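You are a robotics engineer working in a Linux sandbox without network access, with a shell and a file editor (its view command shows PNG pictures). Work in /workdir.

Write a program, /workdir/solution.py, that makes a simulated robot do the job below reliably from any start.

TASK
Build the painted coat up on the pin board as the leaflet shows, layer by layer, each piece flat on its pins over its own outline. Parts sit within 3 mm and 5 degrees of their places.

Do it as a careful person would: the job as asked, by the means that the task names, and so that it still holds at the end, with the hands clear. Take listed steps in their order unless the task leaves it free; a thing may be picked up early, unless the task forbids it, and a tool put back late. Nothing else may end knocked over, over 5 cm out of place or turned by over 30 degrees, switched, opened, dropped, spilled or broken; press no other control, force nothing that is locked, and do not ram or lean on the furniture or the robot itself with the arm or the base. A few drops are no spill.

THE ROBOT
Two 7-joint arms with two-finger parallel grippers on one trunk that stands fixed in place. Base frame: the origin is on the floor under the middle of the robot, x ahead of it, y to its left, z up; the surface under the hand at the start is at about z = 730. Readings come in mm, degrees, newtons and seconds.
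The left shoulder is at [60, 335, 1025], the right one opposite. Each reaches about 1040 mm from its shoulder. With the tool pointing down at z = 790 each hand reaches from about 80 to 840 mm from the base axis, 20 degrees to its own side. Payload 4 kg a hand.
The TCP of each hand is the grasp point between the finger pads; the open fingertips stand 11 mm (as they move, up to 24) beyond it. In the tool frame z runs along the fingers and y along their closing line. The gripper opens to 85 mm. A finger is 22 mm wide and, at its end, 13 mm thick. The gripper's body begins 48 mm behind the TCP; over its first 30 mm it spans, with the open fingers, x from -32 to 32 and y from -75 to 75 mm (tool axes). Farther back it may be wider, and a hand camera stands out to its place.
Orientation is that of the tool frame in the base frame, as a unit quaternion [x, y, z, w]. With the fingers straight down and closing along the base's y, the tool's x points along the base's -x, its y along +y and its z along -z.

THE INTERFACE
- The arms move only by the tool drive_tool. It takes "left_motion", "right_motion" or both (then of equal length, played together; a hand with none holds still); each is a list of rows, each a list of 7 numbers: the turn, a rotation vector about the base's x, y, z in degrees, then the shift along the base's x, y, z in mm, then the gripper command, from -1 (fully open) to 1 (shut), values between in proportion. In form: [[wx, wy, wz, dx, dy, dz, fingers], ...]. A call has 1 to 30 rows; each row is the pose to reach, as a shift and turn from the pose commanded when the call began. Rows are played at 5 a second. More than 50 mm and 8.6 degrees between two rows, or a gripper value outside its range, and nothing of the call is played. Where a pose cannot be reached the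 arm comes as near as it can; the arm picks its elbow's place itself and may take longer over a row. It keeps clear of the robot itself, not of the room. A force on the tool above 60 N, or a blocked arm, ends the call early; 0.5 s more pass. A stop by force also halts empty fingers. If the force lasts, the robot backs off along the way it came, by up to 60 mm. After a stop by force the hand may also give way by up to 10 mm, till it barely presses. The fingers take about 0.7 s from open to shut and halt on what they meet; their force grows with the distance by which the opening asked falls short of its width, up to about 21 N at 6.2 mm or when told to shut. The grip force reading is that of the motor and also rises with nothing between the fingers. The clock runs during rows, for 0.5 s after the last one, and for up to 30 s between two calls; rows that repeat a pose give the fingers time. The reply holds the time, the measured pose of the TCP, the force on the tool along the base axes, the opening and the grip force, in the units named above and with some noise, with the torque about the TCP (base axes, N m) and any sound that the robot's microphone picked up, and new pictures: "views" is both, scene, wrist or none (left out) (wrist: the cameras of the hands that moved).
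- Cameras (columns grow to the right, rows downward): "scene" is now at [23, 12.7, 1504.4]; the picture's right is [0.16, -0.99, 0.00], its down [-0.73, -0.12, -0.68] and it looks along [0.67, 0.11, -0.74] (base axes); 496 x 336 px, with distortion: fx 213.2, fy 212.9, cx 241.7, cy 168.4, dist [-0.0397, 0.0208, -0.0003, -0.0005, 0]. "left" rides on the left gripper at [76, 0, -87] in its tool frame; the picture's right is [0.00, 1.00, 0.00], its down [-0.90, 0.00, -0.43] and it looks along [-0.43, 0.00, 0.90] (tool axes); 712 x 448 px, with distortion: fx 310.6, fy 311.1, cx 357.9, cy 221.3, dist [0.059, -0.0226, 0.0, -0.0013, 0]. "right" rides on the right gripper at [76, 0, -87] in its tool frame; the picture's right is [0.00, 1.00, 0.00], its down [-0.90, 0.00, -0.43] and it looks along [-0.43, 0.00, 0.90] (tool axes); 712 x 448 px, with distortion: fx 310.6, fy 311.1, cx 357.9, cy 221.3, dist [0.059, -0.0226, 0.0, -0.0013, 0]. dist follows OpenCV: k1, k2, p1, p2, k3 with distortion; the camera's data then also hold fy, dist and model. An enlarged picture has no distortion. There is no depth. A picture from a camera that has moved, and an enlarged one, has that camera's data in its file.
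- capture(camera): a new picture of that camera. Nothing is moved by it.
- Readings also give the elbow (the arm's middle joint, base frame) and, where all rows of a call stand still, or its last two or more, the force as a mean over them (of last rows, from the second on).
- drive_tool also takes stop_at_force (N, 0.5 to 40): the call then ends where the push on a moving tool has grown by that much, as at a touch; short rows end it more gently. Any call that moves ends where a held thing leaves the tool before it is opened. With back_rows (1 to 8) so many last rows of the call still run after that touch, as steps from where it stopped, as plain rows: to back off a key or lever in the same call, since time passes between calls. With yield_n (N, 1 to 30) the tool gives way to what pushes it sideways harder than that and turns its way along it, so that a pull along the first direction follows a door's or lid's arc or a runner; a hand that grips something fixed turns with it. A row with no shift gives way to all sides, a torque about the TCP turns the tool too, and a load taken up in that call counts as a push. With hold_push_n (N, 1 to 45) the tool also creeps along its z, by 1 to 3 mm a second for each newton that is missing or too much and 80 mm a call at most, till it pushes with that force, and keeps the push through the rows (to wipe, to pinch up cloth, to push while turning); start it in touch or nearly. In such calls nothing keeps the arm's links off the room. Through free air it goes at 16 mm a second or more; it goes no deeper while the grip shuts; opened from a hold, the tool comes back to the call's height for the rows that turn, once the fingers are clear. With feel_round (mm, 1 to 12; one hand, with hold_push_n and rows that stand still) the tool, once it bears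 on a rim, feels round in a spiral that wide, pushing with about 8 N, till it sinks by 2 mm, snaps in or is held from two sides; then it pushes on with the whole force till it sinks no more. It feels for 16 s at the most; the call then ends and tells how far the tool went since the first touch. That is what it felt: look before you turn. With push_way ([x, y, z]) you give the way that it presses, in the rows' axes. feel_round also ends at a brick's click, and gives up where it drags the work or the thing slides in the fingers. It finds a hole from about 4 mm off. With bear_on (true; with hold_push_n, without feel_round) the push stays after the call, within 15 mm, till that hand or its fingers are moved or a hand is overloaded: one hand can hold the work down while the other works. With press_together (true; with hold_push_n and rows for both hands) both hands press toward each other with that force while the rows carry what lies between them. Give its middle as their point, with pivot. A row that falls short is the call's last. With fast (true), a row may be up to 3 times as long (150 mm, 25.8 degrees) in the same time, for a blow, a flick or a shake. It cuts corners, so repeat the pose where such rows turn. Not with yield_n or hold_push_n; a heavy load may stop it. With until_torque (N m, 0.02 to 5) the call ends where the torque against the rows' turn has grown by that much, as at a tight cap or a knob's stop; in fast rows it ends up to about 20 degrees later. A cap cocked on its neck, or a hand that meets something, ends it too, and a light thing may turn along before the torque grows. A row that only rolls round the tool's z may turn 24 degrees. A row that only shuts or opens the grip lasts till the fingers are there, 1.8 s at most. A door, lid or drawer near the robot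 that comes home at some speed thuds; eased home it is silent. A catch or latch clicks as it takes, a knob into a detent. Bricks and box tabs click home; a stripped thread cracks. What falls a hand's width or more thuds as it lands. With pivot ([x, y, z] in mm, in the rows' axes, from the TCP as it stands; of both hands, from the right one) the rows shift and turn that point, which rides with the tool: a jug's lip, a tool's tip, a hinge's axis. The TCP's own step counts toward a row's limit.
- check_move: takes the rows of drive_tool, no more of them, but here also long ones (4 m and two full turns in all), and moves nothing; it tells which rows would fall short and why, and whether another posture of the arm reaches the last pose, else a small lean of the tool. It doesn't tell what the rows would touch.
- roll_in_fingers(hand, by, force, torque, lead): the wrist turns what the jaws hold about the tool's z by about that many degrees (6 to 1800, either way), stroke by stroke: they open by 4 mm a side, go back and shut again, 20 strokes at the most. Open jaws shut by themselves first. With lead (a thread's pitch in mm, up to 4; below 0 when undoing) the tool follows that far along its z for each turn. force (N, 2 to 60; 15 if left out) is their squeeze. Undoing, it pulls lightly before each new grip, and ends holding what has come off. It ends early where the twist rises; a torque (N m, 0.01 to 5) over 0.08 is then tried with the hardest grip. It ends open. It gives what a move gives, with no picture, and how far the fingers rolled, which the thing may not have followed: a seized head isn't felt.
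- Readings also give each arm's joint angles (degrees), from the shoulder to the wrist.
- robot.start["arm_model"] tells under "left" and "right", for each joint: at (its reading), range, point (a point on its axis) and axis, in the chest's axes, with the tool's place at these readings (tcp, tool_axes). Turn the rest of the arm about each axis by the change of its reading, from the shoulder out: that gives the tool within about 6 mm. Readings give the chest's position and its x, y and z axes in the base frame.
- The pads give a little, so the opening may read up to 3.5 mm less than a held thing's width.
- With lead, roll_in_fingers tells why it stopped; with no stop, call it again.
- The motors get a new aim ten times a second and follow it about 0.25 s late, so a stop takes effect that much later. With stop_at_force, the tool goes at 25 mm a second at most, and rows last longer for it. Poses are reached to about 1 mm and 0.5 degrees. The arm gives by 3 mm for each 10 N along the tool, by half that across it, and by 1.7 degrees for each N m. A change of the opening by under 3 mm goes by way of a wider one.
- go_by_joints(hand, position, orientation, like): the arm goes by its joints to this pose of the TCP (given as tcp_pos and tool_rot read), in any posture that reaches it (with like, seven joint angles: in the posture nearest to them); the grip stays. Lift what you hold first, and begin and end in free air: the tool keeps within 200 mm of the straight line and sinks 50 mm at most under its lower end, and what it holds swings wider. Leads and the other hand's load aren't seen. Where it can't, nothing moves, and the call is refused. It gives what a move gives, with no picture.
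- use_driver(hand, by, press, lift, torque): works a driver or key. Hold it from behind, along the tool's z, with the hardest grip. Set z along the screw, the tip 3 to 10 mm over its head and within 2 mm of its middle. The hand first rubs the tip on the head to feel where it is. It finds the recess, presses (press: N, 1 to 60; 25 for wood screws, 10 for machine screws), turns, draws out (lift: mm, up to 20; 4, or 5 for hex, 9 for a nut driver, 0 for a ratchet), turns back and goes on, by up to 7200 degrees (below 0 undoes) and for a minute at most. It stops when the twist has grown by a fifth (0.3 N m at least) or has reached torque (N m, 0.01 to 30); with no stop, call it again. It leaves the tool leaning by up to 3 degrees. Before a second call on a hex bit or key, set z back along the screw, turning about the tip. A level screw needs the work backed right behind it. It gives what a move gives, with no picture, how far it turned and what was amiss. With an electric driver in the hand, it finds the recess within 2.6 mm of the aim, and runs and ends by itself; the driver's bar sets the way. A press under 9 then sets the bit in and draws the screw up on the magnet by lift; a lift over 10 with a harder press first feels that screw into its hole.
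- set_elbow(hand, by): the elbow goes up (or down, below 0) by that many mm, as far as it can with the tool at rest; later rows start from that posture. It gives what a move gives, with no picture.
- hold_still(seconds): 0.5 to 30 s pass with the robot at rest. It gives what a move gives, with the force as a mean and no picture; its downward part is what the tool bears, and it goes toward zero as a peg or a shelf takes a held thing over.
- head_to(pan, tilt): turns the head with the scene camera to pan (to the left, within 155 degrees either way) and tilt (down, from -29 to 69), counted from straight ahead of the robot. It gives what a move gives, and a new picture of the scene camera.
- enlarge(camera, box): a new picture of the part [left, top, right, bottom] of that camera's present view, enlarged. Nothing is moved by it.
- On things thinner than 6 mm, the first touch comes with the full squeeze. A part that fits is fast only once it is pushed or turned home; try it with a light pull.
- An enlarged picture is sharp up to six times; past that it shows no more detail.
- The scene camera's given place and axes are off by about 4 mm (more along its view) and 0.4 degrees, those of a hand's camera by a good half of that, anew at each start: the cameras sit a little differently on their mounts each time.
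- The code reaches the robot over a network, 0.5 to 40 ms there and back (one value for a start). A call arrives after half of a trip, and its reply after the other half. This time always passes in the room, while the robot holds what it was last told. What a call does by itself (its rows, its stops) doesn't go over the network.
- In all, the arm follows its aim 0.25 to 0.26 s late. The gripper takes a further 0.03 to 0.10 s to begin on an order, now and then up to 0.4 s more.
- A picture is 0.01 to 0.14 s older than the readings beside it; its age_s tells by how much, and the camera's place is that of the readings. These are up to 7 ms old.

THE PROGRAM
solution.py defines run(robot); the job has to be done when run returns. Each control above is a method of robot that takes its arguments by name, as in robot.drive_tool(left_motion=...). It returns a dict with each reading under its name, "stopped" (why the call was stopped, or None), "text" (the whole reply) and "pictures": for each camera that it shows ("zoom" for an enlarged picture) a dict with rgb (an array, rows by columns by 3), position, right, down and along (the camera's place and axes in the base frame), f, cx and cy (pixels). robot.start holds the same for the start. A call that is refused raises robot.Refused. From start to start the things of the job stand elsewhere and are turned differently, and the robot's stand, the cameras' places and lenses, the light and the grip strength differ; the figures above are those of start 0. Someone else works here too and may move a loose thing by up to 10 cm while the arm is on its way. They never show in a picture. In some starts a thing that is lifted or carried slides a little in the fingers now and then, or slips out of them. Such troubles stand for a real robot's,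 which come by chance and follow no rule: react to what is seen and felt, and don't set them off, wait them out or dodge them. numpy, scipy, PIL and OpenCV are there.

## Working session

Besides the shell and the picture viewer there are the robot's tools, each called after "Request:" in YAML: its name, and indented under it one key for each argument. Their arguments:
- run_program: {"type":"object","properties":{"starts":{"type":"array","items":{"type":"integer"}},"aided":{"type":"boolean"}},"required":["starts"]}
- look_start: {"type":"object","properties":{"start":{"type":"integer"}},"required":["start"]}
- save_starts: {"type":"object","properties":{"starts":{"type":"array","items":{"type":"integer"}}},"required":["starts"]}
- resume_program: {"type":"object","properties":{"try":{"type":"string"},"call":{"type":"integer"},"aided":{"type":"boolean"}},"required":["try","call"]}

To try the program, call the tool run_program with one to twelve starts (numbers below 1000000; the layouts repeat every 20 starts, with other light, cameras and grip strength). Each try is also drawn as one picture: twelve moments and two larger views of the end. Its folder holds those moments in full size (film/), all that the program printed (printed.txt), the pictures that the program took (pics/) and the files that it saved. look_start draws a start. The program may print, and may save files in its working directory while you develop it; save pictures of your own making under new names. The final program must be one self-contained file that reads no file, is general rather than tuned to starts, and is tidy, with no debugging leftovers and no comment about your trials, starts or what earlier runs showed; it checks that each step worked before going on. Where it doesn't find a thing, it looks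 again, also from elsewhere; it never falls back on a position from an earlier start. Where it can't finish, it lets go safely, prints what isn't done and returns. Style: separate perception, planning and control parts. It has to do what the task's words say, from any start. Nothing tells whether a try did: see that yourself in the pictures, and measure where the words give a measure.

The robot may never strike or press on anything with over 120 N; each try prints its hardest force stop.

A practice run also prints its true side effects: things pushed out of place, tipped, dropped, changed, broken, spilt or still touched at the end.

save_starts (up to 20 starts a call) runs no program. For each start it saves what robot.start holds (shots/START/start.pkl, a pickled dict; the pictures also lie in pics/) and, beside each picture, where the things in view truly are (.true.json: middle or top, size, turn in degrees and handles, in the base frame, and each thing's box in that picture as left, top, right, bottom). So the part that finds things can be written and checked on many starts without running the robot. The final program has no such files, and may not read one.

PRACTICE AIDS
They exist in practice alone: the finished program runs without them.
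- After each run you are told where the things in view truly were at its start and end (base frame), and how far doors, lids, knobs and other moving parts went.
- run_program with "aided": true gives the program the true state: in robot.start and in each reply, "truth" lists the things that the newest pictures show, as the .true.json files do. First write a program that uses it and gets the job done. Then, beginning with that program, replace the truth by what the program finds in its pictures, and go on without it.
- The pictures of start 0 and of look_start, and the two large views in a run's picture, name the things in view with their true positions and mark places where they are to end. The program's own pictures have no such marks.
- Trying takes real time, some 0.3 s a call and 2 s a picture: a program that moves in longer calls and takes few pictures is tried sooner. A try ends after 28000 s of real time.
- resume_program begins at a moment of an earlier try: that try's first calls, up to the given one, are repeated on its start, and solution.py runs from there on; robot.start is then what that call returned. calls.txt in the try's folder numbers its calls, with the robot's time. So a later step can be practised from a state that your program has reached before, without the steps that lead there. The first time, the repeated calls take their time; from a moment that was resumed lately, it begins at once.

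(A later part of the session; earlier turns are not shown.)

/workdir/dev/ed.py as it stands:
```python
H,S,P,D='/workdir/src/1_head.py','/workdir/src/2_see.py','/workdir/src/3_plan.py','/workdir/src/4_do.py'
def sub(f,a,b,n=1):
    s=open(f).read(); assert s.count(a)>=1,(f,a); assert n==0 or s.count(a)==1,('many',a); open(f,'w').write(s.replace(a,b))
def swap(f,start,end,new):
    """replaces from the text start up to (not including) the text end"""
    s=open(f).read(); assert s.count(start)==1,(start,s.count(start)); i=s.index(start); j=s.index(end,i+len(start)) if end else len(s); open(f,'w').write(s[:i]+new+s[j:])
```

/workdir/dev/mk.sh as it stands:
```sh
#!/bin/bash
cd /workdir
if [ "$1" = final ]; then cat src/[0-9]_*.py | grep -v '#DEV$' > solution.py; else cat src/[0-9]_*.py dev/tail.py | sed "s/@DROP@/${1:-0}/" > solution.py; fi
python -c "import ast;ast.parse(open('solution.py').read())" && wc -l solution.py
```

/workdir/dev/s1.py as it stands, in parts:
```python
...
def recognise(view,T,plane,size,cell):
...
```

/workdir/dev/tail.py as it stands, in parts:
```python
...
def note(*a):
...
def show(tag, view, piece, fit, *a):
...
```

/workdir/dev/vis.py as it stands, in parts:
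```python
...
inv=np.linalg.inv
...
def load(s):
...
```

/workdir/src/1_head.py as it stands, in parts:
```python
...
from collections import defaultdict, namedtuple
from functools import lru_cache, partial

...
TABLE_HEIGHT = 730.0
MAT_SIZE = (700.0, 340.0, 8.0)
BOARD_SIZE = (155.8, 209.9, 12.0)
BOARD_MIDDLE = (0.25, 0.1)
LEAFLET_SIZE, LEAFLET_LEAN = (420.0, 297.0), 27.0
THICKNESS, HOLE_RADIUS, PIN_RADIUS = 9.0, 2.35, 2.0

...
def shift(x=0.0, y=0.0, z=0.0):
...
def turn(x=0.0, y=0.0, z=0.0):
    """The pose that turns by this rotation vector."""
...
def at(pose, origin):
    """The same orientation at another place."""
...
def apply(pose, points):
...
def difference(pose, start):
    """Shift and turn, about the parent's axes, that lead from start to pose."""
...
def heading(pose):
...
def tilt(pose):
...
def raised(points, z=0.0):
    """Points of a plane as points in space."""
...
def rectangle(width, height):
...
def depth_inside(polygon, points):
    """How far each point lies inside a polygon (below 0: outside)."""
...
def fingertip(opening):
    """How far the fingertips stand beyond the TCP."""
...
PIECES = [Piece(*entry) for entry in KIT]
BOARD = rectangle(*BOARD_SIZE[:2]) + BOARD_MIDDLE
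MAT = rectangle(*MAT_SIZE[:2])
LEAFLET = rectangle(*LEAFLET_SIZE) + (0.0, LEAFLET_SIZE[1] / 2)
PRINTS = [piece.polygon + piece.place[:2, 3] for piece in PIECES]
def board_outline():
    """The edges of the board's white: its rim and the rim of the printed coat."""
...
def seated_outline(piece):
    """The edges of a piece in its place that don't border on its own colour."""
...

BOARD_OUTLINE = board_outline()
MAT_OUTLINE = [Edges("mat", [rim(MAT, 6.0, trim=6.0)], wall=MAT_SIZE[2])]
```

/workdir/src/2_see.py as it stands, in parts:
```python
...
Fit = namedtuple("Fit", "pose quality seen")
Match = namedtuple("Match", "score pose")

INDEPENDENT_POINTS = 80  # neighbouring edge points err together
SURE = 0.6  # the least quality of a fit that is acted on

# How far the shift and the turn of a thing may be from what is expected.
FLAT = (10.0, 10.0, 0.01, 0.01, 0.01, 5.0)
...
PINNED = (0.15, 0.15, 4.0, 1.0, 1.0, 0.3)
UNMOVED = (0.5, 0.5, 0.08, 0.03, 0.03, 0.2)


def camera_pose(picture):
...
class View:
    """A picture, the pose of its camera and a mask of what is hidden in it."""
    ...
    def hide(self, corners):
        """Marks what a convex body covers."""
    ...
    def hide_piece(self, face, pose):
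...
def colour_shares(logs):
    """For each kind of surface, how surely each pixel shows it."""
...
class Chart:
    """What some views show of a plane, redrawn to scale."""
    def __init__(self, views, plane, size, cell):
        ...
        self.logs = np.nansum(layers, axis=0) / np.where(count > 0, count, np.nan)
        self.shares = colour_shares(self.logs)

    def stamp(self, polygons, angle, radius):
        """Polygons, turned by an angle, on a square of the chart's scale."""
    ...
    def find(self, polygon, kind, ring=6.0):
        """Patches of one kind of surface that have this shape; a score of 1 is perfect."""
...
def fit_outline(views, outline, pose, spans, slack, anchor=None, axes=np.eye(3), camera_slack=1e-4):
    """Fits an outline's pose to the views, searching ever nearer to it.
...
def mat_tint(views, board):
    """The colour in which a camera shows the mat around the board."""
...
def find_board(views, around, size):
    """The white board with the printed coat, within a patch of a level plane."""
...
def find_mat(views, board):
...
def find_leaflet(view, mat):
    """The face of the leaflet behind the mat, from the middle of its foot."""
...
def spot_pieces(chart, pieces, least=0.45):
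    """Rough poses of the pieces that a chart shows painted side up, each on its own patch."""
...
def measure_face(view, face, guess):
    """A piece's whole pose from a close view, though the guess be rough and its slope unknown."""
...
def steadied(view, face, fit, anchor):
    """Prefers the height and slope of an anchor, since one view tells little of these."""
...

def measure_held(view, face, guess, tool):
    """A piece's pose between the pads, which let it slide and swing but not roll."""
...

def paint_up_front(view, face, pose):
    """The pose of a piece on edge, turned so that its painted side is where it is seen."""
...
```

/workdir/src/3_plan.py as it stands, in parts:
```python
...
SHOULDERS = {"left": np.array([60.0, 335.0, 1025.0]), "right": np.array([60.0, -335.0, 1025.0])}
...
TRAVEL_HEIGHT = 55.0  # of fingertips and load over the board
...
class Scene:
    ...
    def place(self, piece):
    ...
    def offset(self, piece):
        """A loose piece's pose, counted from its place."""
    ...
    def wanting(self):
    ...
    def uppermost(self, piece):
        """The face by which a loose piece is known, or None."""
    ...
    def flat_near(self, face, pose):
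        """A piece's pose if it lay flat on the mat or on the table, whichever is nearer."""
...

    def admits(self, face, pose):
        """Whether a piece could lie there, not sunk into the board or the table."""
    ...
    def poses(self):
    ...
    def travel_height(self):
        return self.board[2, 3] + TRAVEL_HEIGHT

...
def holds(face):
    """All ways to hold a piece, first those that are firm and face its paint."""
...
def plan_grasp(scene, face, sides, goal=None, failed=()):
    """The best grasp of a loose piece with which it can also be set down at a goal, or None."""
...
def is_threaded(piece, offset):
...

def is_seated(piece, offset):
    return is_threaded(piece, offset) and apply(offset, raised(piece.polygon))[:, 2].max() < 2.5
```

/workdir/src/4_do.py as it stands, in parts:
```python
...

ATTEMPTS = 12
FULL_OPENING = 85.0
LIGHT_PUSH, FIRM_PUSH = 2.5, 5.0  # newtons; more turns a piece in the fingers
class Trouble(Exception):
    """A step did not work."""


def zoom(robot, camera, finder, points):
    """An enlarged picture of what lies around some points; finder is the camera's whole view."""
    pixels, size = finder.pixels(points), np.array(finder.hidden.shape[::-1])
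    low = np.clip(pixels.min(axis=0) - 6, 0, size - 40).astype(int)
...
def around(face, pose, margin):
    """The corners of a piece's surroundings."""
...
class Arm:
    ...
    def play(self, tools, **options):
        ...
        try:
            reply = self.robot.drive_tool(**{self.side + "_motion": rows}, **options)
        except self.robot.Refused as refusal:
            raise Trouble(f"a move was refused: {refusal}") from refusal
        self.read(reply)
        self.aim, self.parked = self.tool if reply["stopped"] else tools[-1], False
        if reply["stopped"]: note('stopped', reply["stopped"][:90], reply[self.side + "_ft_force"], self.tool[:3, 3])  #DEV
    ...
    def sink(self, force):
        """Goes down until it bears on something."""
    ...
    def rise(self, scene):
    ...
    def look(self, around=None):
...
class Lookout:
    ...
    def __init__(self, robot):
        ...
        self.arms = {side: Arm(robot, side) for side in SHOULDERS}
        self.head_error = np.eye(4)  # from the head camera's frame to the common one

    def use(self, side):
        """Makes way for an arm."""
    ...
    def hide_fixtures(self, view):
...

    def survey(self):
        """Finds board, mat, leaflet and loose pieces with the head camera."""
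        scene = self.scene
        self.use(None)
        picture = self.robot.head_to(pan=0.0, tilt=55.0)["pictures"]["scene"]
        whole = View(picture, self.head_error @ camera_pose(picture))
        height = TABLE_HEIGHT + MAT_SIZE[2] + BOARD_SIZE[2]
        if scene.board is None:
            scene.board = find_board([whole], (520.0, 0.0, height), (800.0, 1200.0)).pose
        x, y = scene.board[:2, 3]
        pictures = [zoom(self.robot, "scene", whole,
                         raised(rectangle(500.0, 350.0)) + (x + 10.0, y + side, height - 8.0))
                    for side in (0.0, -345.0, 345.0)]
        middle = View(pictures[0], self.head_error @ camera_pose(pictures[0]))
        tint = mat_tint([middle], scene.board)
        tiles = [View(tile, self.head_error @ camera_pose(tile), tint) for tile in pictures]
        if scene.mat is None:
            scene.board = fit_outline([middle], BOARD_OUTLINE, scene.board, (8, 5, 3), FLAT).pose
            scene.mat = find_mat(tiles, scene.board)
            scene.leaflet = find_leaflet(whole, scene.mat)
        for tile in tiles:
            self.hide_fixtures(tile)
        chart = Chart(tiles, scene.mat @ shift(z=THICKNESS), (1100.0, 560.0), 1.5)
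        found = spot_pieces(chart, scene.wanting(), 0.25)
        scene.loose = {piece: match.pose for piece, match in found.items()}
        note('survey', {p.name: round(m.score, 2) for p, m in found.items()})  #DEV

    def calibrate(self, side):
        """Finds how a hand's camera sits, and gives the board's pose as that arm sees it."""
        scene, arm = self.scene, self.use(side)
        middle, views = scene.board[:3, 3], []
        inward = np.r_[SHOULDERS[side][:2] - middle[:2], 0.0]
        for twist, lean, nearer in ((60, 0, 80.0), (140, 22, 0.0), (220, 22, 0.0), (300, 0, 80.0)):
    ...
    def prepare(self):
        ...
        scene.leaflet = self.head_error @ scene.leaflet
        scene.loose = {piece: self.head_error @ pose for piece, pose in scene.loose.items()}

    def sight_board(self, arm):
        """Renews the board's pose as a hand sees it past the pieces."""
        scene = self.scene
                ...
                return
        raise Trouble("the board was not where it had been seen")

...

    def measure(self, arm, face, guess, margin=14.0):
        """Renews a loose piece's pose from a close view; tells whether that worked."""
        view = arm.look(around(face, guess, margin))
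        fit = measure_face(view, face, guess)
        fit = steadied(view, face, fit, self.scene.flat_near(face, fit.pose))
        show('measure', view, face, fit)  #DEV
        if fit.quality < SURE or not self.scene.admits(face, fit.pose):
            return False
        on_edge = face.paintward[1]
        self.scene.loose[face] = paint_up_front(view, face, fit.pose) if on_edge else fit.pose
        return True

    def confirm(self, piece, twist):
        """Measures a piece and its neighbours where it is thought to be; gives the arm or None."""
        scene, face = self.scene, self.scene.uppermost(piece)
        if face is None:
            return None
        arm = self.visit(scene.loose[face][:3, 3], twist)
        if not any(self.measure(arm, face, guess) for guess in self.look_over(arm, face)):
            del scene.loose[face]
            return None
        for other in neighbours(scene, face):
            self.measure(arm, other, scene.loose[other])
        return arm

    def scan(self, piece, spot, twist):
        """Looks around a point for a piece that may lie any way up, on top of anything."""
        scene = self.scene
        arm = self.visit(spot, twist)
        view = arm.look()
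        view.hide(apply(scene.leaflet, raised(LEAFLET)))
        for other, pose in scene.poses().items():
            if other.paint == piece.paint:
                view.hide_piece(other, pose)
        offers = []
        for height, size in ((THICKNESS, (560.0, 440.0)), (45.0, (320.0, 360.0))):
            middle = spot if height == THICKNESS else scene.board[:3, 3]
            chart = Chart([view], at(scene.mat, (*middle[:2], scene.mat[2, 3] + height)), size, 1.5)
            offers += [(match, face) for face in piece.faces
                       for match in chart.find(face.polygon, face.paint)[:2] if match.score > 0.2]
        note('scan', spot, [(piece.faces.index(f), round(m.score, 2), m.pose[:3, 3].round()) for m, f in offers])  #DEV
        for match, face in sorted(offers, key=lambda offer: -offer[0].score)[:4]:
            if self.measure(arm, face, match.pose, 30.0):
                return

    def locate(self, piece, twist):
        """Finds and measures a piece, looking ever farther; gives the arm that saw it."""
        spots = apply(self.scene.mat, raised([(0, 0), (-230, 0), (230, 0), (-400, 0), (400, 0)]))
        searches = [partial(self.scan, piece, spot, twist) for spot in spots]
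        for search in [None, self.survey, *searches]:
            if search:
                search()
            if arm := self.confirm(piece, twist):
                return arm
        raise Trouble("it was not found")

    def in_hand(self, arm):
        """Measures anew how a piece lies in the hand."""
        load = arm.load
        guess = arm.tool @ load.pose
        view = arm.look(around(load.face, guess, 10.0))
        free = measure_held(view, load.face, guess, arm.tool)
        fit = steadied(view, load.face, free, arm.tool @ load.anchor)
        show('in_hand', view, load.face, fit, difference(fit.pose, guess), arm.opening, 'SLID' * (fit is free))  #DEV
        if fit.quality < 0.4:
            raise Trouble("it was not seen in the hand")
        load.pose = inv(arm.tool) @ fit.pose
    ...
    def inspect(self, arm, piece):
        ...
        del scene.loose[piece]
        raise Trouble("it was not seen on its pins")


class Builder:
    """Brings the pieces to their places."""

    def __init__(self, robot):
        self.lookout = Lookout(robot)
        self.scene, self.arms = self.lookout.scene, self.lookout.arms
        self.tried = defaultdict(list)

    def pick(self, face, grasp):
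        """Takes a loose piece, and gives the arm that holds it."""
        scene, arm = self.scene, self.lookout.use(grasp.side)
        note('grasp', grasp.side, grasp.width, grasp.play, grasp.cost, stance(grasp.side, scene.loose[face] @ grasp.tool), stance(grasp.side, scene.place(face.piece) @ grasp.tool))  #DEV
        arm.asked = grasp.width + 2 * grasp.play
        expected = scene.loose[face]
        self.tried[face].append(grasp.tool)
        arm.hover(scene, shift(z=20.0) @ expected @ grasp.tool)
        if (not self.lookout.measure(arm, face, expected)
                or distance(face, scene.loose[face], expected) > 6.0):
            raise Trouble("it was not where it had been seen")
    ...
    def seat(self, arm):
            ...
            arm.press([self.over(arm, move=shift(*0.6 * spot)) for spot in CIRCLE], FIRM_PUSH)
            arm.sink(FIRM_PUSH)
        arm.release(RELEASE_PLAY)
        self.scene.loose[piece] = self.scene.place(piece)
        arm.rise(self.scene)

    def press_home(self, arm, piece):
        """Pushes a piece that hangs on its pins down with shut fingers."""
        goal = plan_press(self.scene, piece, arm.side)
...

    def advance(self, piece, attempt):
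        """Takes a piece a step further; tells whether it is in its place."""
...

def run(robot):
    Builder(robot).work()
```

```bash
cd /workdir/dev; cat > e20.py <<'E'
from ed import *
sub(H,"from functools import lru_cache, partial","from functools import cached_property, lru_cache, partial")
sub(S,'''Match = namedtuple("Match", "score pose")
''','''Match = namedtuple("Match", "score pose")
Marks = namedtuple("Marks", "spots traits")
''')
sub(S,'''SURE = 0.6  # the least quality of a fit that is acted on
''','''SURE, CLEAR = 0.6, 0.75  # qualities of a fit: enough to act on, and beyond doubt
MARK_CELL = 0.45  # the scale at which brushwork is compared
''')
sub(S,'''UNMOVED = (0.5, 0.5, 0.08, 0.03, 0.03, 0.2)
''','''UNMOVED = (0.5, 0.5, 0.08, 0.03, 0.03, 0.2)
RECOGNISED = (0.4, 0.4, 1.0, 1.0, 1.0, 0.3)
''')
sub(S,'''        self.shares = colour_shares(self.logs)

''','''
    @cached_property
    def shares(self):
        return colour_shares(self.logs)

    def marks(self, polygon=None):
        """The spots of brushwork that can be told apart, all or those within a polygon."""
        grey = np.nan_to_num(self.logs.mean(axis=-1), nan=np.nanmean(self.logs))
        grey = cv2.GaussianBlur(grey, (0, 0), 0.5) - cv2.GaussianBlur(grey, (0, 0), 6.5)
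        finder = cv2.SIFT_create(contrastThreshold=0.02, edgeThreshold=40)
        keys, traits = finder.detectAndCompute(np.uint8(128 + 127 * np.tanh(grey / 0.2)),
                                               np.uint8(self.seen))
        spots = self.corner + self.cell * np.array([key.pt for key in keys]).reshape(-1, 2)
        if polygon is None or not keys:
            return Marks(raised(spots), traits)
        inside = depth_inside(polygon, spots) > 1.5
        return Marks(raised(spots[inside]), traits[inside])

''')
sub(S,'''def measure_held(''','''def recognise(view, known, plane, size):
    """Finds a face's brushwork near a patch of a plane; the score counts the marks that agree."""
    seen, nothing = Chart([view], plane, size, MARK_CELL).marks(), Match(0, plane)
    if len(seen.spots) < 8:
        return nothing
    pairs = {best.trainIdx: best.queryIdx
             for best, second in cv2.BFMatcher().knnMatch(known.traits, seen.traits, k=2)
             if best.distance < 0.85 * second.distance}
    if len(pairs) < 8:
        return nothing
    model, spots = known.spots[list(pairs.values())], seen.spots[list(pairs)]
    warp, agree = cv2.estimateAffine2D(model[:, :2].copy(), spots[:, :2].copy(),
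                                       ransacReprojThreshold=1.5, maxIters=20000)
    if warp is None or agree.sum() < 8 or not 0.4 < np.linalg.det(warp[:, :2]) < 2.0:
        return nothing
    agree = agree.ravel() > 0
    rays = apply(inv(view.pose) @ plane, spots[agree])
    problem = model[agree], rays[:, :2] / rays[:, 2:], np.eye(3), None
    spin, way = cv2.solvePnPRefineLM(*problem, *cv2.solvePnP(*problem, flags=cv2.SOLVEPNP_SQPNP)[1:])
    return Match(agree.sum(), view.pose @ shift(*way.ravel()) @ turn(*np.degrees(spin.ravel())))


def measure_brushwork(view, face, known, guess):
    """A piece's pose where its outline is lost against its own colour."""
    match = recognise(view, known, at(np.eye(4), guess[:3, 3]), (2 * face.radius + 50.0,) * 2)
    note('      brushwork', match.score, difference(match.pose, guess))  #DEV
    if match.score < 20:
        return Fit(guess, 0.0, 0.0)
    fit = fit_outline([view], face.outline, match.pose, (1.4, 1.0, 1.0), RECOGNISED)
    return fit._replace(quality=max(fit.quality, CLEAR))


def measure_held(''')

# ---- control
sub(D,'''def zoom(robot''','''def ask(control, **arguments):
    """Uses one of the robot's controls."""
    try:
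        return control(**arguments)
    except REFUSED as refusal:
        raise Trouble(f"a call was refused: {refusal}") from refusal


def zoom(robot''') if 0 else None
sub(D,'''        try:
            reply = self.robot.drive_tool(**{self.side + "_motion": rows}, **options)
        except self.robot.Refused as refusal:
            raise Trouble(f"a move was refused: {refusal}") from refusal
''','''        reply = self.robot.drive_tool(**{self.side + "_motion": rows}, **options)
''')
sub(D,'''        self.head_error = np.eye(4)  # from the head camera's frame to the common one
''','''        self.head_error = np.eye(4)  # from the head camera's frame to the common one
        self.brushwork = {}
''')
swap(D,"    def measure(self, arm, face, guess","    def confirm(",'''    def measure(self, arm, face, guess, margin=14.0):
        """Renews a loose piece's pose from a close view; tells whether that worked."""
        view = arm.look(around(face, guess, margin))
        fit = measure_face(view, face, guess)
        if fit.quality < CLEAR and face in self.brushwork:
            fit = measure_brushwork(view, face, self.brushwork[face], guess)
        fit = steadied(view, face, fit, self.scene.flat_near(face, fit.pose))
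        show('measure', view, face, fit)  #DEV
        if fit.quality < SURE or not self.scene.admits(face, fit.pose):
            return False
        on_edge = face.paintward[1]
        self.scene.loose[face] = paint_up_front(view, face, fit.pose) if on_edge else fit.pose
        if face in PIECES and face not in self.brushwork and min(fit.quality, fit.seen) > 0.82:
            self.memorise(view, face, fit.pose)
        return True

    def memorise(self, view, piece, pose):
        """Notes a piece's brushwork, if there is enough of it to know the piece by."""
        marks = Chart([view], pose, (2 * piece.radius + 10.0,) * 2, MARK_CELL).marks(piece.polygon)
        note('   marks', len(marks.spots))  #DEV
        if len(marks.spots) > 120:
            self.brushwork[piece] = marks

''')
swap(D,"    def scan(self","    def in_hand(",'''    def scan(self, piece, spot, twist):
        """Looks around a point for a piece that may lie any way up, on top of anything."""
        scene = self.scene
        arm = self.visit(spot, twist)
        view = arm.look()
        view.hide(apply(scene.leaflet, raised(LEAFLET)))
        low = at(scene.mat, (*spot[:2], scene.mat[2, 3] + THICKNESS))
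        if piece in self.brushwork:
            match = recognise(view, self.brushwork[piece], low, (520.0, 440.0))
            note('scan by brushwork', spot, match.score, match.pose[:3, 3], tilt(match.pose))  #DEV
            if match.score and self.measure(arm, piece, match.pose, 25.0):
                return
        for other, pose in scene.poses().items():
            if other.paint == piece.paint:
                view.hide_piece(other, pose)
        charts = [Chart([view], low, (560.0, 440.0), 1.5),
                  Chart([view], scene.board @ shift(z=33.0), (260.0, 320.0), 1.5)]
        for face in piece.faces:
            offers = [match for chart in charts for match in chart.find(face.polygon, face.paint)
                      if match.score > 0.2 and scene.on_table(match.pose)]
            note('scan', spot, piece.faces.index(face), [(round(m.score, 2), m.pose[:3, 3].round()) for m in offers[:6]])  #DEV
            for match in sorted(offers, key=lambda offer: -offer.score)[:2]:
                if self.measure(arm, face, match.pose, 30.0):
                    return

    def locate(self, piece, twist):
        """Finds and measures a piece, looking ever farther; gives the arm that saw it."""
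        scene = self.scene
        last = [scene.loose[face][:3, 3] for face in piece.faces if face in scene.loose]
        spots = apply(scene.mat, raised([(0, 0), (-180, 0), (180, 0), (-360, 0), (360, 0)]))
        near, far = ([partial(self.scan, piece, spot, twist) for spot in part]
                     for part in (last, spots))
        for search in [None, *near, self.survey, *far]:
            if search:
                search()
            if arm := self.confirm(piece, twist):
                return arm
        raise Lost("it was not found")

''')
sub(D,'''        free = measure_held(view, load.face, guess, arm.tool)
''','''        free = measure_held(view, load.face, guess, arm.tool)
        if free.quality < SURE and load.face in self.brushwork:
            free = max(free, measure_brushwork(view, load.face, self.brushwork[load.face], guess),
                       key=lambda fit: fit.quality)
''')
sub(D,'''    """A step did not work."""
''','''    """A step did not work."""


class Lost(Trouble):
    """A piece is nowhere to be seen."""
''')
sub(P,'''    def admits(self''','''    def on_table(self, pose):
        """Whether a place is on or near the mat, and so not on the floor seen past the table."""
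        return (abs((inv(self.mat) @ pose)[:2, 3]) < MAT[2] + (200.0, 25.0)).all()

    def admits(self''')
E
python e20.py; grep -n "start0\|mat" -i /dev/null; python - <<'E'
import json,glob,numpy as np
# how far outside the mat do pieces start?
rows=[]
for f in sorted(glob.glob('/workdir/shots/*/pics/*scene.true.json')):
    T=json.load(open(f)); T=T if isinstance(T,list) else T.get('things',T)
    m=[t for t in T if 'mat' in t['name']]
    if not m: continue
    m=np.array(m[0]['centre'])
    d=np.array([np.array(t['centre'])-m for t in T if not any(k in t['name'] for k in ('mat','leaflet','board'))])
    rows.append(np.r_[d[:,0].min(),d[:,0].max(),d[:,1].min(),d[:,1].max()])
print(np.round(rows).astype(int).T)
E
```

```text
[[-157  -90 -158 -138 -111 -106 -146 -107 -138 -148 -115 -117 -148 -129
   -60 -149  -60 -160 -111  -60]
 [ 153  153  148  154  134  147  143  134  154  109  162  136  134  149
   157  176  169  180  139  155]
 [-389 -385 -413 -363 -369 -405 -365 -418 -387 -363 -394 -400 -424 -371
  -379 -356 -344 -415 -357 -404]
 [ 349  390  324  340  337  345  376  347  367  358  337  357  390  355
   339  369  346  356  352  374]]
```

```bash
cd /workdir/dev; cat > e21.py <<'E'
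from ed import *
sub(H,"from functools import cached_property, lru_cache, partial\n","from functools import cached_property, lru_cache, partial\nfrom itertools import cycle\n")
sub(H,"BOARD_MIDDLE = (0.25, 0.1)\n","BOARD_MIDDLE = (0.25, 0.1)\nBOARD_HEIGHT = TABLE_HEIGHT + MAT_SIZE[2] + BOARD_SIZE[2]\n")
sub(H,'''BOARD_OUTLINE = board_outline()''','''def is_covered(piece):
    """Whether a piece of a higher layer lies over this one in the finished coat."""
    points = apply(piece.place, piece.underside)
    return any(other.place[2, 3] > piece.place[2, 3] and depth_inside(polygon, points).max() > 0
               for other, polygon in zip(PIECES, PRINTS))


BOARD_OUTLINE = board_outline()''')
sub(P,"        return self.board[2, 3] + TRAVEL_HEIGHT","        return (BOARD_HEIGHT if self.board is None else self.board[2, 3]) + TRAVEL_HEIGHT")
sub(D,'''        self.brushwork = {}
''','''        self.pans = cycle((0.0, 12.0, -12.0))
        self.board_lost = True
        self.brushwork = {}
''')
swap(D,"    def survey(self):","    def calibrate(",'''    def survey(self):
        """Finds board, mat, leaflet and loose pieces with the head camera."""
        scene = self.scene
        self.use(None)
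        picture = self.robot.head_to(pan=next(self.pans), tilt=55.0)["pictures"]["scene"]
        whole = View(picture, self.head_error @ camera_pose(picture))
        board = scene.board
        if self.board_lost:
            middle = apply(self.head_error, (520.0, 0.0, BOARD_HEIGHT))
            board = find_board([whole], middle, (800.0, 1200.0)).pose
        pictures = [zoom(self.robot, "scene", whole,
                         raised(rectangle(500.0, 350.0)) + board[:3, 3] + (10.0, side, -8.0))
                    for side in (0.0, -345.0, 345.0)]
        tint = mat_tint([View(pictures[0], self.head_error @ camera_pose(pictures[0]))], board)
        tiles = [View(tile, self.head_error @ camera_pose(tile), tint) for tile in pictures]
        if self.board_lost:
            fit = fit_outline(tiles[:1], BOARD_OUTLINE, board, (8, 5, 3), FLAT)
            note('board by head', fit.quality, fit.pose[:3, 3], heading(fit.pose))  #DEV
            if fit.quality < 0.45:
                raise Trouble("the board was not found")
            scene.board, self.board_lost = fit.pose, False
        if scene.mat is None:
            scene.mat = find_mat(tiles, scene.board)
            scene.leaflet = find_leaflet(whole, scene.mat)
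        for tile in tiles:
            self.hide_fixtures(tile)
        chart = Chart(tiles, scene.mat @ shift(z=THICKNESS), (1100.0, 560.0), 1.5)
        found = spot_pieces(chart, scene.wanting(), 0.25)
        scene.loose = {piece: match.pose for piece, match in found.items()}
        note('survey', {p.name: round(m.score, 2) for p, m in found.items()})  #DEV

''')
sub(D,'''        scene = self.scene
        self.survey()
        left, right''','''        scene = self.scene
        self.board_lost, scene.mat, scene.leaflet = True, None, None
        self.survey()
        left, right''')
sub(D,'''        scene.loose = {piece: self.head_error @ pose for piece, pose in scene.loose.items()}
''','''        scene.loose = {piece: self.head_error @ pose for piece, pose in scene.loose.items()}
''')
sub(D,'''        raise Trouble("the board was not where it had been seen")''','''        self.board_lost = True
        raise Trouble("the board was not where it had been seen")''')
sub(D,'''        raise Trouble("it was not seen on its pins")
''','''        raise Trouble("it was not seen on its pins")

    def review(self):
        """Looks the whole coat over; gives the pieces that aren't seen in their places."""
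        scene = self.scene
        doubtful = list(scene.built)
        for twist in (180.0, 90.0, 270.0):
            arm = self.visit(scene.board[:3, 3], twist)
            self.sight_board(arm)
            view = arm.look(apply(scene.board @ shift(z=20.0), raised(BOARD)))
            for piece in sorted(scene.built, key=PIECES.index, reverse=True):
                fit = fit_outline([view], seated_outline(piece), scene.place(piece),
                                  (2.0, 1.4, 1.4), UNMOVED)
                show('review', view, piece, fit)  #DEV
                if piece in doubtful and (fit.quality > 0.4 or fit.seen < 0.2):
                    doubtful.remove(piece)
                view.hide_piece(piece, scene.place(piece))
            if not doubtful:
                break
        return doubtful
''')
swap(D,"    def advance(self","def run(robot)",'''    def advance(self, piece):
        """Takes a piece a step further; tells whether it is in its place."""
        scene = self.scene
        arm = self.lookout.locate(piece, next(self.twists[piece]))
        face = scene.uppermost(piece)
        if face is not piece:
            self.move_aside(face)
            return False
        if not is_threaded(piece, scene.offset(piece)):
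            grasp = (plan_grasp(scene, piece, [arm.side], scene.place(piece), self.tried[piece])
                     or plan_grasp(scene, piece, SHOULDERS, scene.place(piece), self.tried[piece]))
            if grasp is None:
                self.move_aside(piece)
                return False
            arm = self.pick(piece, grasp)
            self.thread(arm)
            self.seat(arm)
        return self.finish(arm, piece)

    def finish(self, arm, piece):
        """Checks a piece on its pins and presses it home if need be; tells whether it sits."""
        scene, slack = self.scene, 2.5
        for _ in range(3):
            self.lookout.inspect(arm, piece)
            if not is_threaded(piece, scene.offset(piece)):
                break
            if standing_height(piece, scene.offset(piece)) < slack:
                del scene.loose[piece]
                scene.built.append(piece)
                return True
            if self.press_home(arm, piece):
                slack = 4.0  # touch tells heights better than a picture does
        return False

    def review(self):
        """Takes the pieces that are out of place off the list of those built."""
        for piece in self.lookout.review():
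            self.scene.built.remove(piece)
            self.scene.loose[piece] = self.scene.place(piece)
        return True

    def recover(self):
        """Brings both hands up, empty."""
        scene = self.scene
        for arm in self.arms.values():
            if arm.load and not arm.holds():
                face, pose, arm.load = arm.load.face, arm.tool @ arm.load.pose, None
                scene.loose[face] = scene.flat_near(face, pose)
            if not arm.parked:
                arm.rise(scene)
        if self.lookout.board_lost and scene.mat is not None:
            self.lookout.survey()
        for arm in self.arms.values():
            if arm.load:
                self.lay_down(arm)

    def withdraw(self):
        self.lookout.use(None)
        return True

    def persist(self, name, step, attempts):
        """Repeats a step, each time with free hands, until it tells that it is done."""
        searches = 0
        for _ in range(attempts):
            note('=====', name, _)  #DEV
            try:
                self.recover()
                if step():
                    return True
            except Exception as trouble:  # whatever went wrong, the next attempt looks anew
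                print(f"{name}: {trouble}")
                note('TROUBLE', name, trouble, '' if isinstance(trouble, Trouble) else traceback.format_exc())  #DEV
                searches += isinstance(trouble, Lost)
            if searches == SEARCHES:
                break
        return False

    def build(self, pieces):
        """Builds pieces in their order, as far as that goes."""
        return all(self.persist(piece.name, partial(self.advance, piece), ATTEMPTS)
                   for piece in pieces)

    def work(self):
        scene = self.scene
        if self.persist("board", self.lookout.prepare, SEARCHES) and self.build(PIECES):
            if not self.persist("last look", self.review, SEARCHES):
                print("The finished coat could not be looked over.")
            self.build([piece for piece in scene.wanting() if not is_covered(piece)])
        self.persist("hands", self.withdraw, SEARCHES)
        if scene.wanting():
            print("Not done:", ", ".join(piece.name for piece in scene.wanting()))
        else:
            print("The coat is built.")


''')
sub(D,"ATTEMPTS = 12\n","ATTEMPTS, SEARCHES = 14, 4  # at most, for one piece\n")
sub(D,'''        self.tried = defaultdict(list)
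''','''        self.tried = defaultdict(list)
        self.twists = defaultdict(lambda: cycle((180.0, 90.0, 270.0)))
''')
sub(D,'''pose for piece, pose in scene.loose.items()}

    def sight_board''','''pose for piece, pose in scene.loose.items()}
        return True

    def sight_board''')
sub(D,'''        """Pushes a piece that hangs on its pins down with shut fingers."""''','''        """Pushes a piece down its pins with shut fingers; tells whether it felt to be home."""''')
sub(D,'''        arm.sink(FIRM_PUSH)
        arm.rise(self.scene)

    def move_aside''','''        arm.sink(FIRM_PUSH)
        height = apply(inv(self.scene.place(piece)) @ arm.tool, (0.0, 0.0, fingertip(0.0)))[2]
        note('   pressed', height)  #DEV
        arm.rise(self.scene)
        return height < 1.5

    def move_aside''')
swap(P,"def is_seated(",None,'''def standing_height(piece, offset):
    """How far the highest corner of a piece stands over its place."""
    return apply(offset, raised(piece.polygon))[:, 2].max()
''')
E
python e21.py; cat > t20.py <<'E'
from ld import *
print([p.name for p in PIECES if is_covered(p)])
# board by head with a partly built coat, from recorded surveys
for f in sorted(glob.glob('/workdir/runs/018*/rec.pkl')):
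    R=pickle.load(open(f,'rb'))[1]
    for i,(n,k,e) in enumerate(R):
        if n=='head_to':
            g=lambda e:(lambda p:View(dict(p,rgb=cv2.imdecode(p['rgb'],1)),camera_pose(p)))(list(e['pictures'].values())[0])
            b=find_board([g(e)],(520,0,750),(800,1200)); fit=fit_outline([g(R[i+1][2])],BOARD_OUTLINE,b.pose,(8,5,3),FLAT)
            print(f[14:25],i,round(b.quality,2),round(fit.quality,2),fit.pose[:3,3],round(heading(fit.pose),1))
E
python t20.py; cd ..; dev/mk.sh 1
```

```text
['left sleeve', 'right sleeve', 'underlayer', 'chestnut skirt panel', 'brown skirt panel']
018_start20 4 0.78 0.72 [541.43  27.92 750.  ] -90.2
018_start22 4 0.79 0.85 [477.5  80.3 750. ] -90.1
018_start22 55 0.79 0.85 [477.45  80.09 750.  ] -90.1
018_start24 3 0.83 0.89 [ 444.58 -118.83  750.  ] -90.1
018_start25 4 0.75 0.89 [431.76  28.14 750.  ] -90.4
018_start25 98 0.66 0.73 [431.69  28.14 750.  ] -90.4
018_start25 281 0.57 0.63 [432.93  28.11 750.  ] -90.2
1848 solution.py
```

Request:
run_program:
  starts: [37,21,23,26]
  aided: true

```text
start 37: the program ran to its end; ended at 1225 s after 525 calls; force stops 0; side effects: none; picture: runs/020_start37/film.png
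truly, at the start (base frame, mm): left olive sleeve middle [402.0, 338.0, 741.0], turned -39.0 degrees; right olive sleeve middle [370.0, 207.0, 742.0], turned -90.0 degrees; olive underlayer middle [370.0, 121.0, 742.0], turned -90.0 degrees; chestnut checked skirt panel middle [429.0, -160.0, 742.0], turned -76.0 degrees; brown checked skirt panel middle [330.0, -232.0, 742.0], turned -90.0 degrees; chestnut bodice middle [419.0, -350.0, 742.0], turned 106.0 degrees; violet collar middle [437.0, -249.0, 742.0], turned 21.0 degrees; cream belt ties middle [242.0, -341.0, 742.0], turned 158.0 degrees; cream belt middle [499.0, -383.0, 737.0], turned 9.0 degrees; pin board middle [380.0, -20.0, 763.0], turned -90.0 degrees; coat work mat middle [390.0, -20.0, 734.0], turned -90.0 degrees; coat leaflet middle [706.0, -105.0, 863.0], turned -97.0 degrees
truly, at the end (base frame, mm): left olive sleeve middle [401.0, 23.0, 754.0], turned -90.0 degrees; right olive sleeve middle [401.0, -63.0, 754.0], turned -90.0 degrees; olive underlayer middle [383.0, -18.0, 763.0], turned -90.0 degrees; chestnut checked skirt panel middle [429.0, -160.0, 742.0], turned -76.0 degrees; brown checked skirt panel middle [330.0, -232.0, 742.0], turned -90.0 degrees; chestnut bodice middle [420.0, -18.0, 772.0], turned -91.0 degrees; violet collar middle [310.0, 172.0, 749.0], turned -48.0 degrees; cream belt ties middle [242.0, -341.0, 742.0], turned 158.0 degrees; cream belt middle [499.0, -383.0, 737.0], turned 9.0 degrees; pan tray leaflet middle [756.0, 690.0, 1123.0], turned 90.0 degrees
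left sleeve: dropped for a test
right sleeve: dropped for a test
underlayer: dropped for a test
bodice: dropped for a test
collar: dropped for a test
collar: it was not found
collar: it was not found
collar: it was not where it had been seen
collar: there is no room to take it
collar: it was not found
collar: it was not found
Not done: collar, chestnut skirt panel, brown skirt panel, belt, belt ties
calls 525 pictures 235 cpu 335 t [1225.2]

start 21: the program ran to its end; ended at 1121 s after 490 calls; force stops 0; side effects: none; picture: runs/020_start21/film.png
truly, at the start (base frame, mm): left olive sleeve middle [503.0, 370.0, 734.0], turned -93.0 degrees; right olive sleeve middle [400.0, 241.0, 742.0], turned -163.0 degrees; olive underlayer middle [470.0, 121.0, 742.0], turned -90.0 degrees; chestnut checked skirt panel middle [430.0, -155.0, 742.0], turned -90.0 degrees; brown checked skirt panel middle [412.0, -315.0, 742.0], turned -175.0 degrees; chestnut bodice middle [549.0, -170.0, 742.0], turned -94.0 degrees; violet collar middle [643.0, -343.0, 742.0], turned 77.0 degrees; cream belt ties middle [473.0, -405.0, 739.0], turned 9.0 degrees; cream belt middle [536.0, -343.0, 742.0], turned -36.0 degrees; pin board middle [480.0, -20.0, 763.0], turned -90.0 degrees; coat work mat middle [490.0, -20.0, 734.0], turned -90.0 degrees; coat leaflet middle [780.0, 22.0, 863.0], turned -88.0 degrees
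truly, at the end (base frame, mm): left olive sleeve middle [501.0, 23.0, 754.0], turned -90.0 degrees; right olive sleeve middle [501.0, -63.0, 754.0], turned -90.0 degrees; olive underlayer middle [484.0, -17.0, 763.0], turned -90.0 degrees; chestnut checked skirt panel middle [430.0, -155.0, 742.0], turned -90.0 degrees; brown checked skirt panel middle [412.0, -315.0, 742.0], turned -175.0 degrees; chestnut bodice middle [520.0, -18.0, 772.0], turned -90.0 degrees; violet collar middle [468.0, -127.0, 749.0], turned -2.0 degrees; cream belt ties middle [473.0, -405.0, 739.0], turned 9.0 degrees; cream belt middle [536.0, -342.0, 742.0], turned -36.0 degrees
left sleeve: dropped for a test
right sleeve: dropped for a test
underlayer: dropped for a test
bodice: dropped for a test
collar: dropped for a test
collar: it was not found
collar: it was not found
collar: it was not where it had been seen
collar: it was not found
collar: it was not found
Not done: collar, chestnut skirt panel, brown skirt panel, belt, belt ties
calls 490 pictures 234 cpu 375 t [1121.3]

start 23: the program ran to its end; ended at 793 s after 196 calls; force stops 0; side effects: none; picture: runs/020_start23/film.png
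truly, at the start (base frame, mm): left olive sleeve middle [549.0, 335.0, 742.0], turned 35.0 degrees; right olive sleeve middle [570.0, 207.0, 742.0], turned -90.0 degrees; olive underlayer middle [639.0, 136.0, 742.0], turned 89.0 degrees; chestnut checked skirt panel middle [530.0, -155.0, 742.0], turned -90.0 degrees; brown checked skirt panel middle [461.0, -336.0, 742.0], turned -14.0 degrees; chestnut bodice middle [689.0, -349.0, 742.0], turned 162.0 degrees; violet collar middle [703.0, -265.0, 742.0], turned -19.0 degrees; cream belt ties middle [557.0, -391.0, 740.0], turned 14.0 degrees; cream belt middle [739.0, -141.0, 742.0], turned 102.0 degrees; pin board middle [580.0, -20.0, 763.0], turned -90.0 degrees; coat work mat middle [590.0, -20.0, 734.0], turned -90.0 degrees
truly, at the end (base frame, mm): left olive sleeve middle [602.0, 23.0, 754.0], turned -90.0 degrees; right olive sleeve middle [600.0, 79.0, 742.0], turned -94.0 degrees; olive underlayer middle [596.0, -255.0, 742.0], turned -56.0 degrees; chestnut checked skirt panel middle [530.0, -155.0, 742.0], turned -90.0 degrees; brown checked skirt panel middle [461.0, -336.0, 742.0], turned -14.0 degrees; chestnut bodice middle [689.0, -349.0, 742.0], turned 162.0 degrees; violet collar middle [703.0, -265.0, 742.0], turned -19.0 degrees; cream belt ties middle [557.0, -391.0, 740.0], turned 14.0 degrees; cream belt middle [739.0, -141.0, 742.0], turned 102.0 degrees
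left sleeve: dropped for a test
right sleeve: dropped for a test
right sleeve: a finger met something beside it
right sleeve: a finger met something beside it
right sleeve: a finger met something beside it
right sleeve: a finger met something beside it
right sleeve: there is no room to take it
right sleeve: there is no room to take it
right sleeve: there is no room to take it
right sleeve: there is no room to take it
right sleeve: there is no room to take it
right sleeve: there is no room to take it
right sleeve: there is no room to take it
right sleeve: there is no room to take it
Not done: right sleeve, underlayer, bodice, collar, chestnut skirt panel, brown skirt panel, belt, belt ties
calls 196 pictures 78 cpu 612 t [792.7]

start 26: the program ran to its end; ended at 1042 s after 357 calls; force stops 0; side effects: none; picture: runs/020_start26/film.png
truly, at the start (base frame, mm): left olive sleeve middle [392.0, 426.0, 742.0], turned 144.0 degrees; right olive sleeve middle [537.0, 342.0, 742.0], turned -104.0 degrees; olive underlayer middle [507.0, 231.0, 742.0], turned 94.0 degrees; chestnut checked skirt panel middle [380.0, -55.0, 742.0], turned -90.0 degrees; brown checked skirt panel middle [380.0, -132.0, 742.0], turned -90.0 degrees; chestnut bodice middle [609.0, -203.0, 742.0], turned 7.0 degrees; violet collar middle [544.0, -264.0, 742.0], turned 31.0 degrees; cream belt ties middle [437.0, -261.0, 742.0], turned -113.0 degrees; cream belt middle [576.0, 1.0, 742.0], turned 119.0 degrees; pin board middle [430.0, 80.0, 763.0], turned -90.0 degrees; coat work mat middle [440.0, 80.0, 734.0], turned -90.0 degrees; coat leaflet middle [763.0, 68.0, 863.0], turned -81.0 degrees
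truly, at the end (base frame, mm): left olive sleeve middle [452.0, 122.0, 754.0], turned -90.0 degrees; right olive sleeve middle [451.0, 36.0, 754.0], turned -90.0 degrees; olive underlayer middle [433.0, 82.0, 763.0], turned -90.0 degrees; chestnut checked skirt panel middle [380.0, -55.0, 742.0], turned -90.0 degrees; brown checked skirt panel middle [380.0, -132.0, 742.0], turned -90.0 degrees; chestnut bodice middle [471.0, 82.0, 772.0], turned -90.0 degrees; violet collar middle [523.0, 39.0, 754.0], turned -76.0 degrees; cream belt ties middle [437.0, -261.0, 742.0], turned -113.0 degrees; cream belt middle [440.0, 206.0, 742.0], turned -91.0 degrees
left sleeve: dropped for a test
right sleeve: dropped for a test
underlayer: dropped for a test
bodice: dropped for a test
collar: dropped for a test
collar: there is no room to take it
collar: there is no room to take it
collar: there is no room to take it
collar: there is no room to take it
collar: there is no room to take it
collar: there is no room to take it
collar: there is no room to take it
collar: there is no room to take it
collar: there is no room to take it
collar: there is no room to take it
collar: there is no room to take it
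collar: there is no room to take it
collar: there is no room to take it
Not done: collar, chestnut skirt panel, brown skirt panel, belt, belt ties
calls 357 pictures 133 cpu 487 t [1042.1]
```

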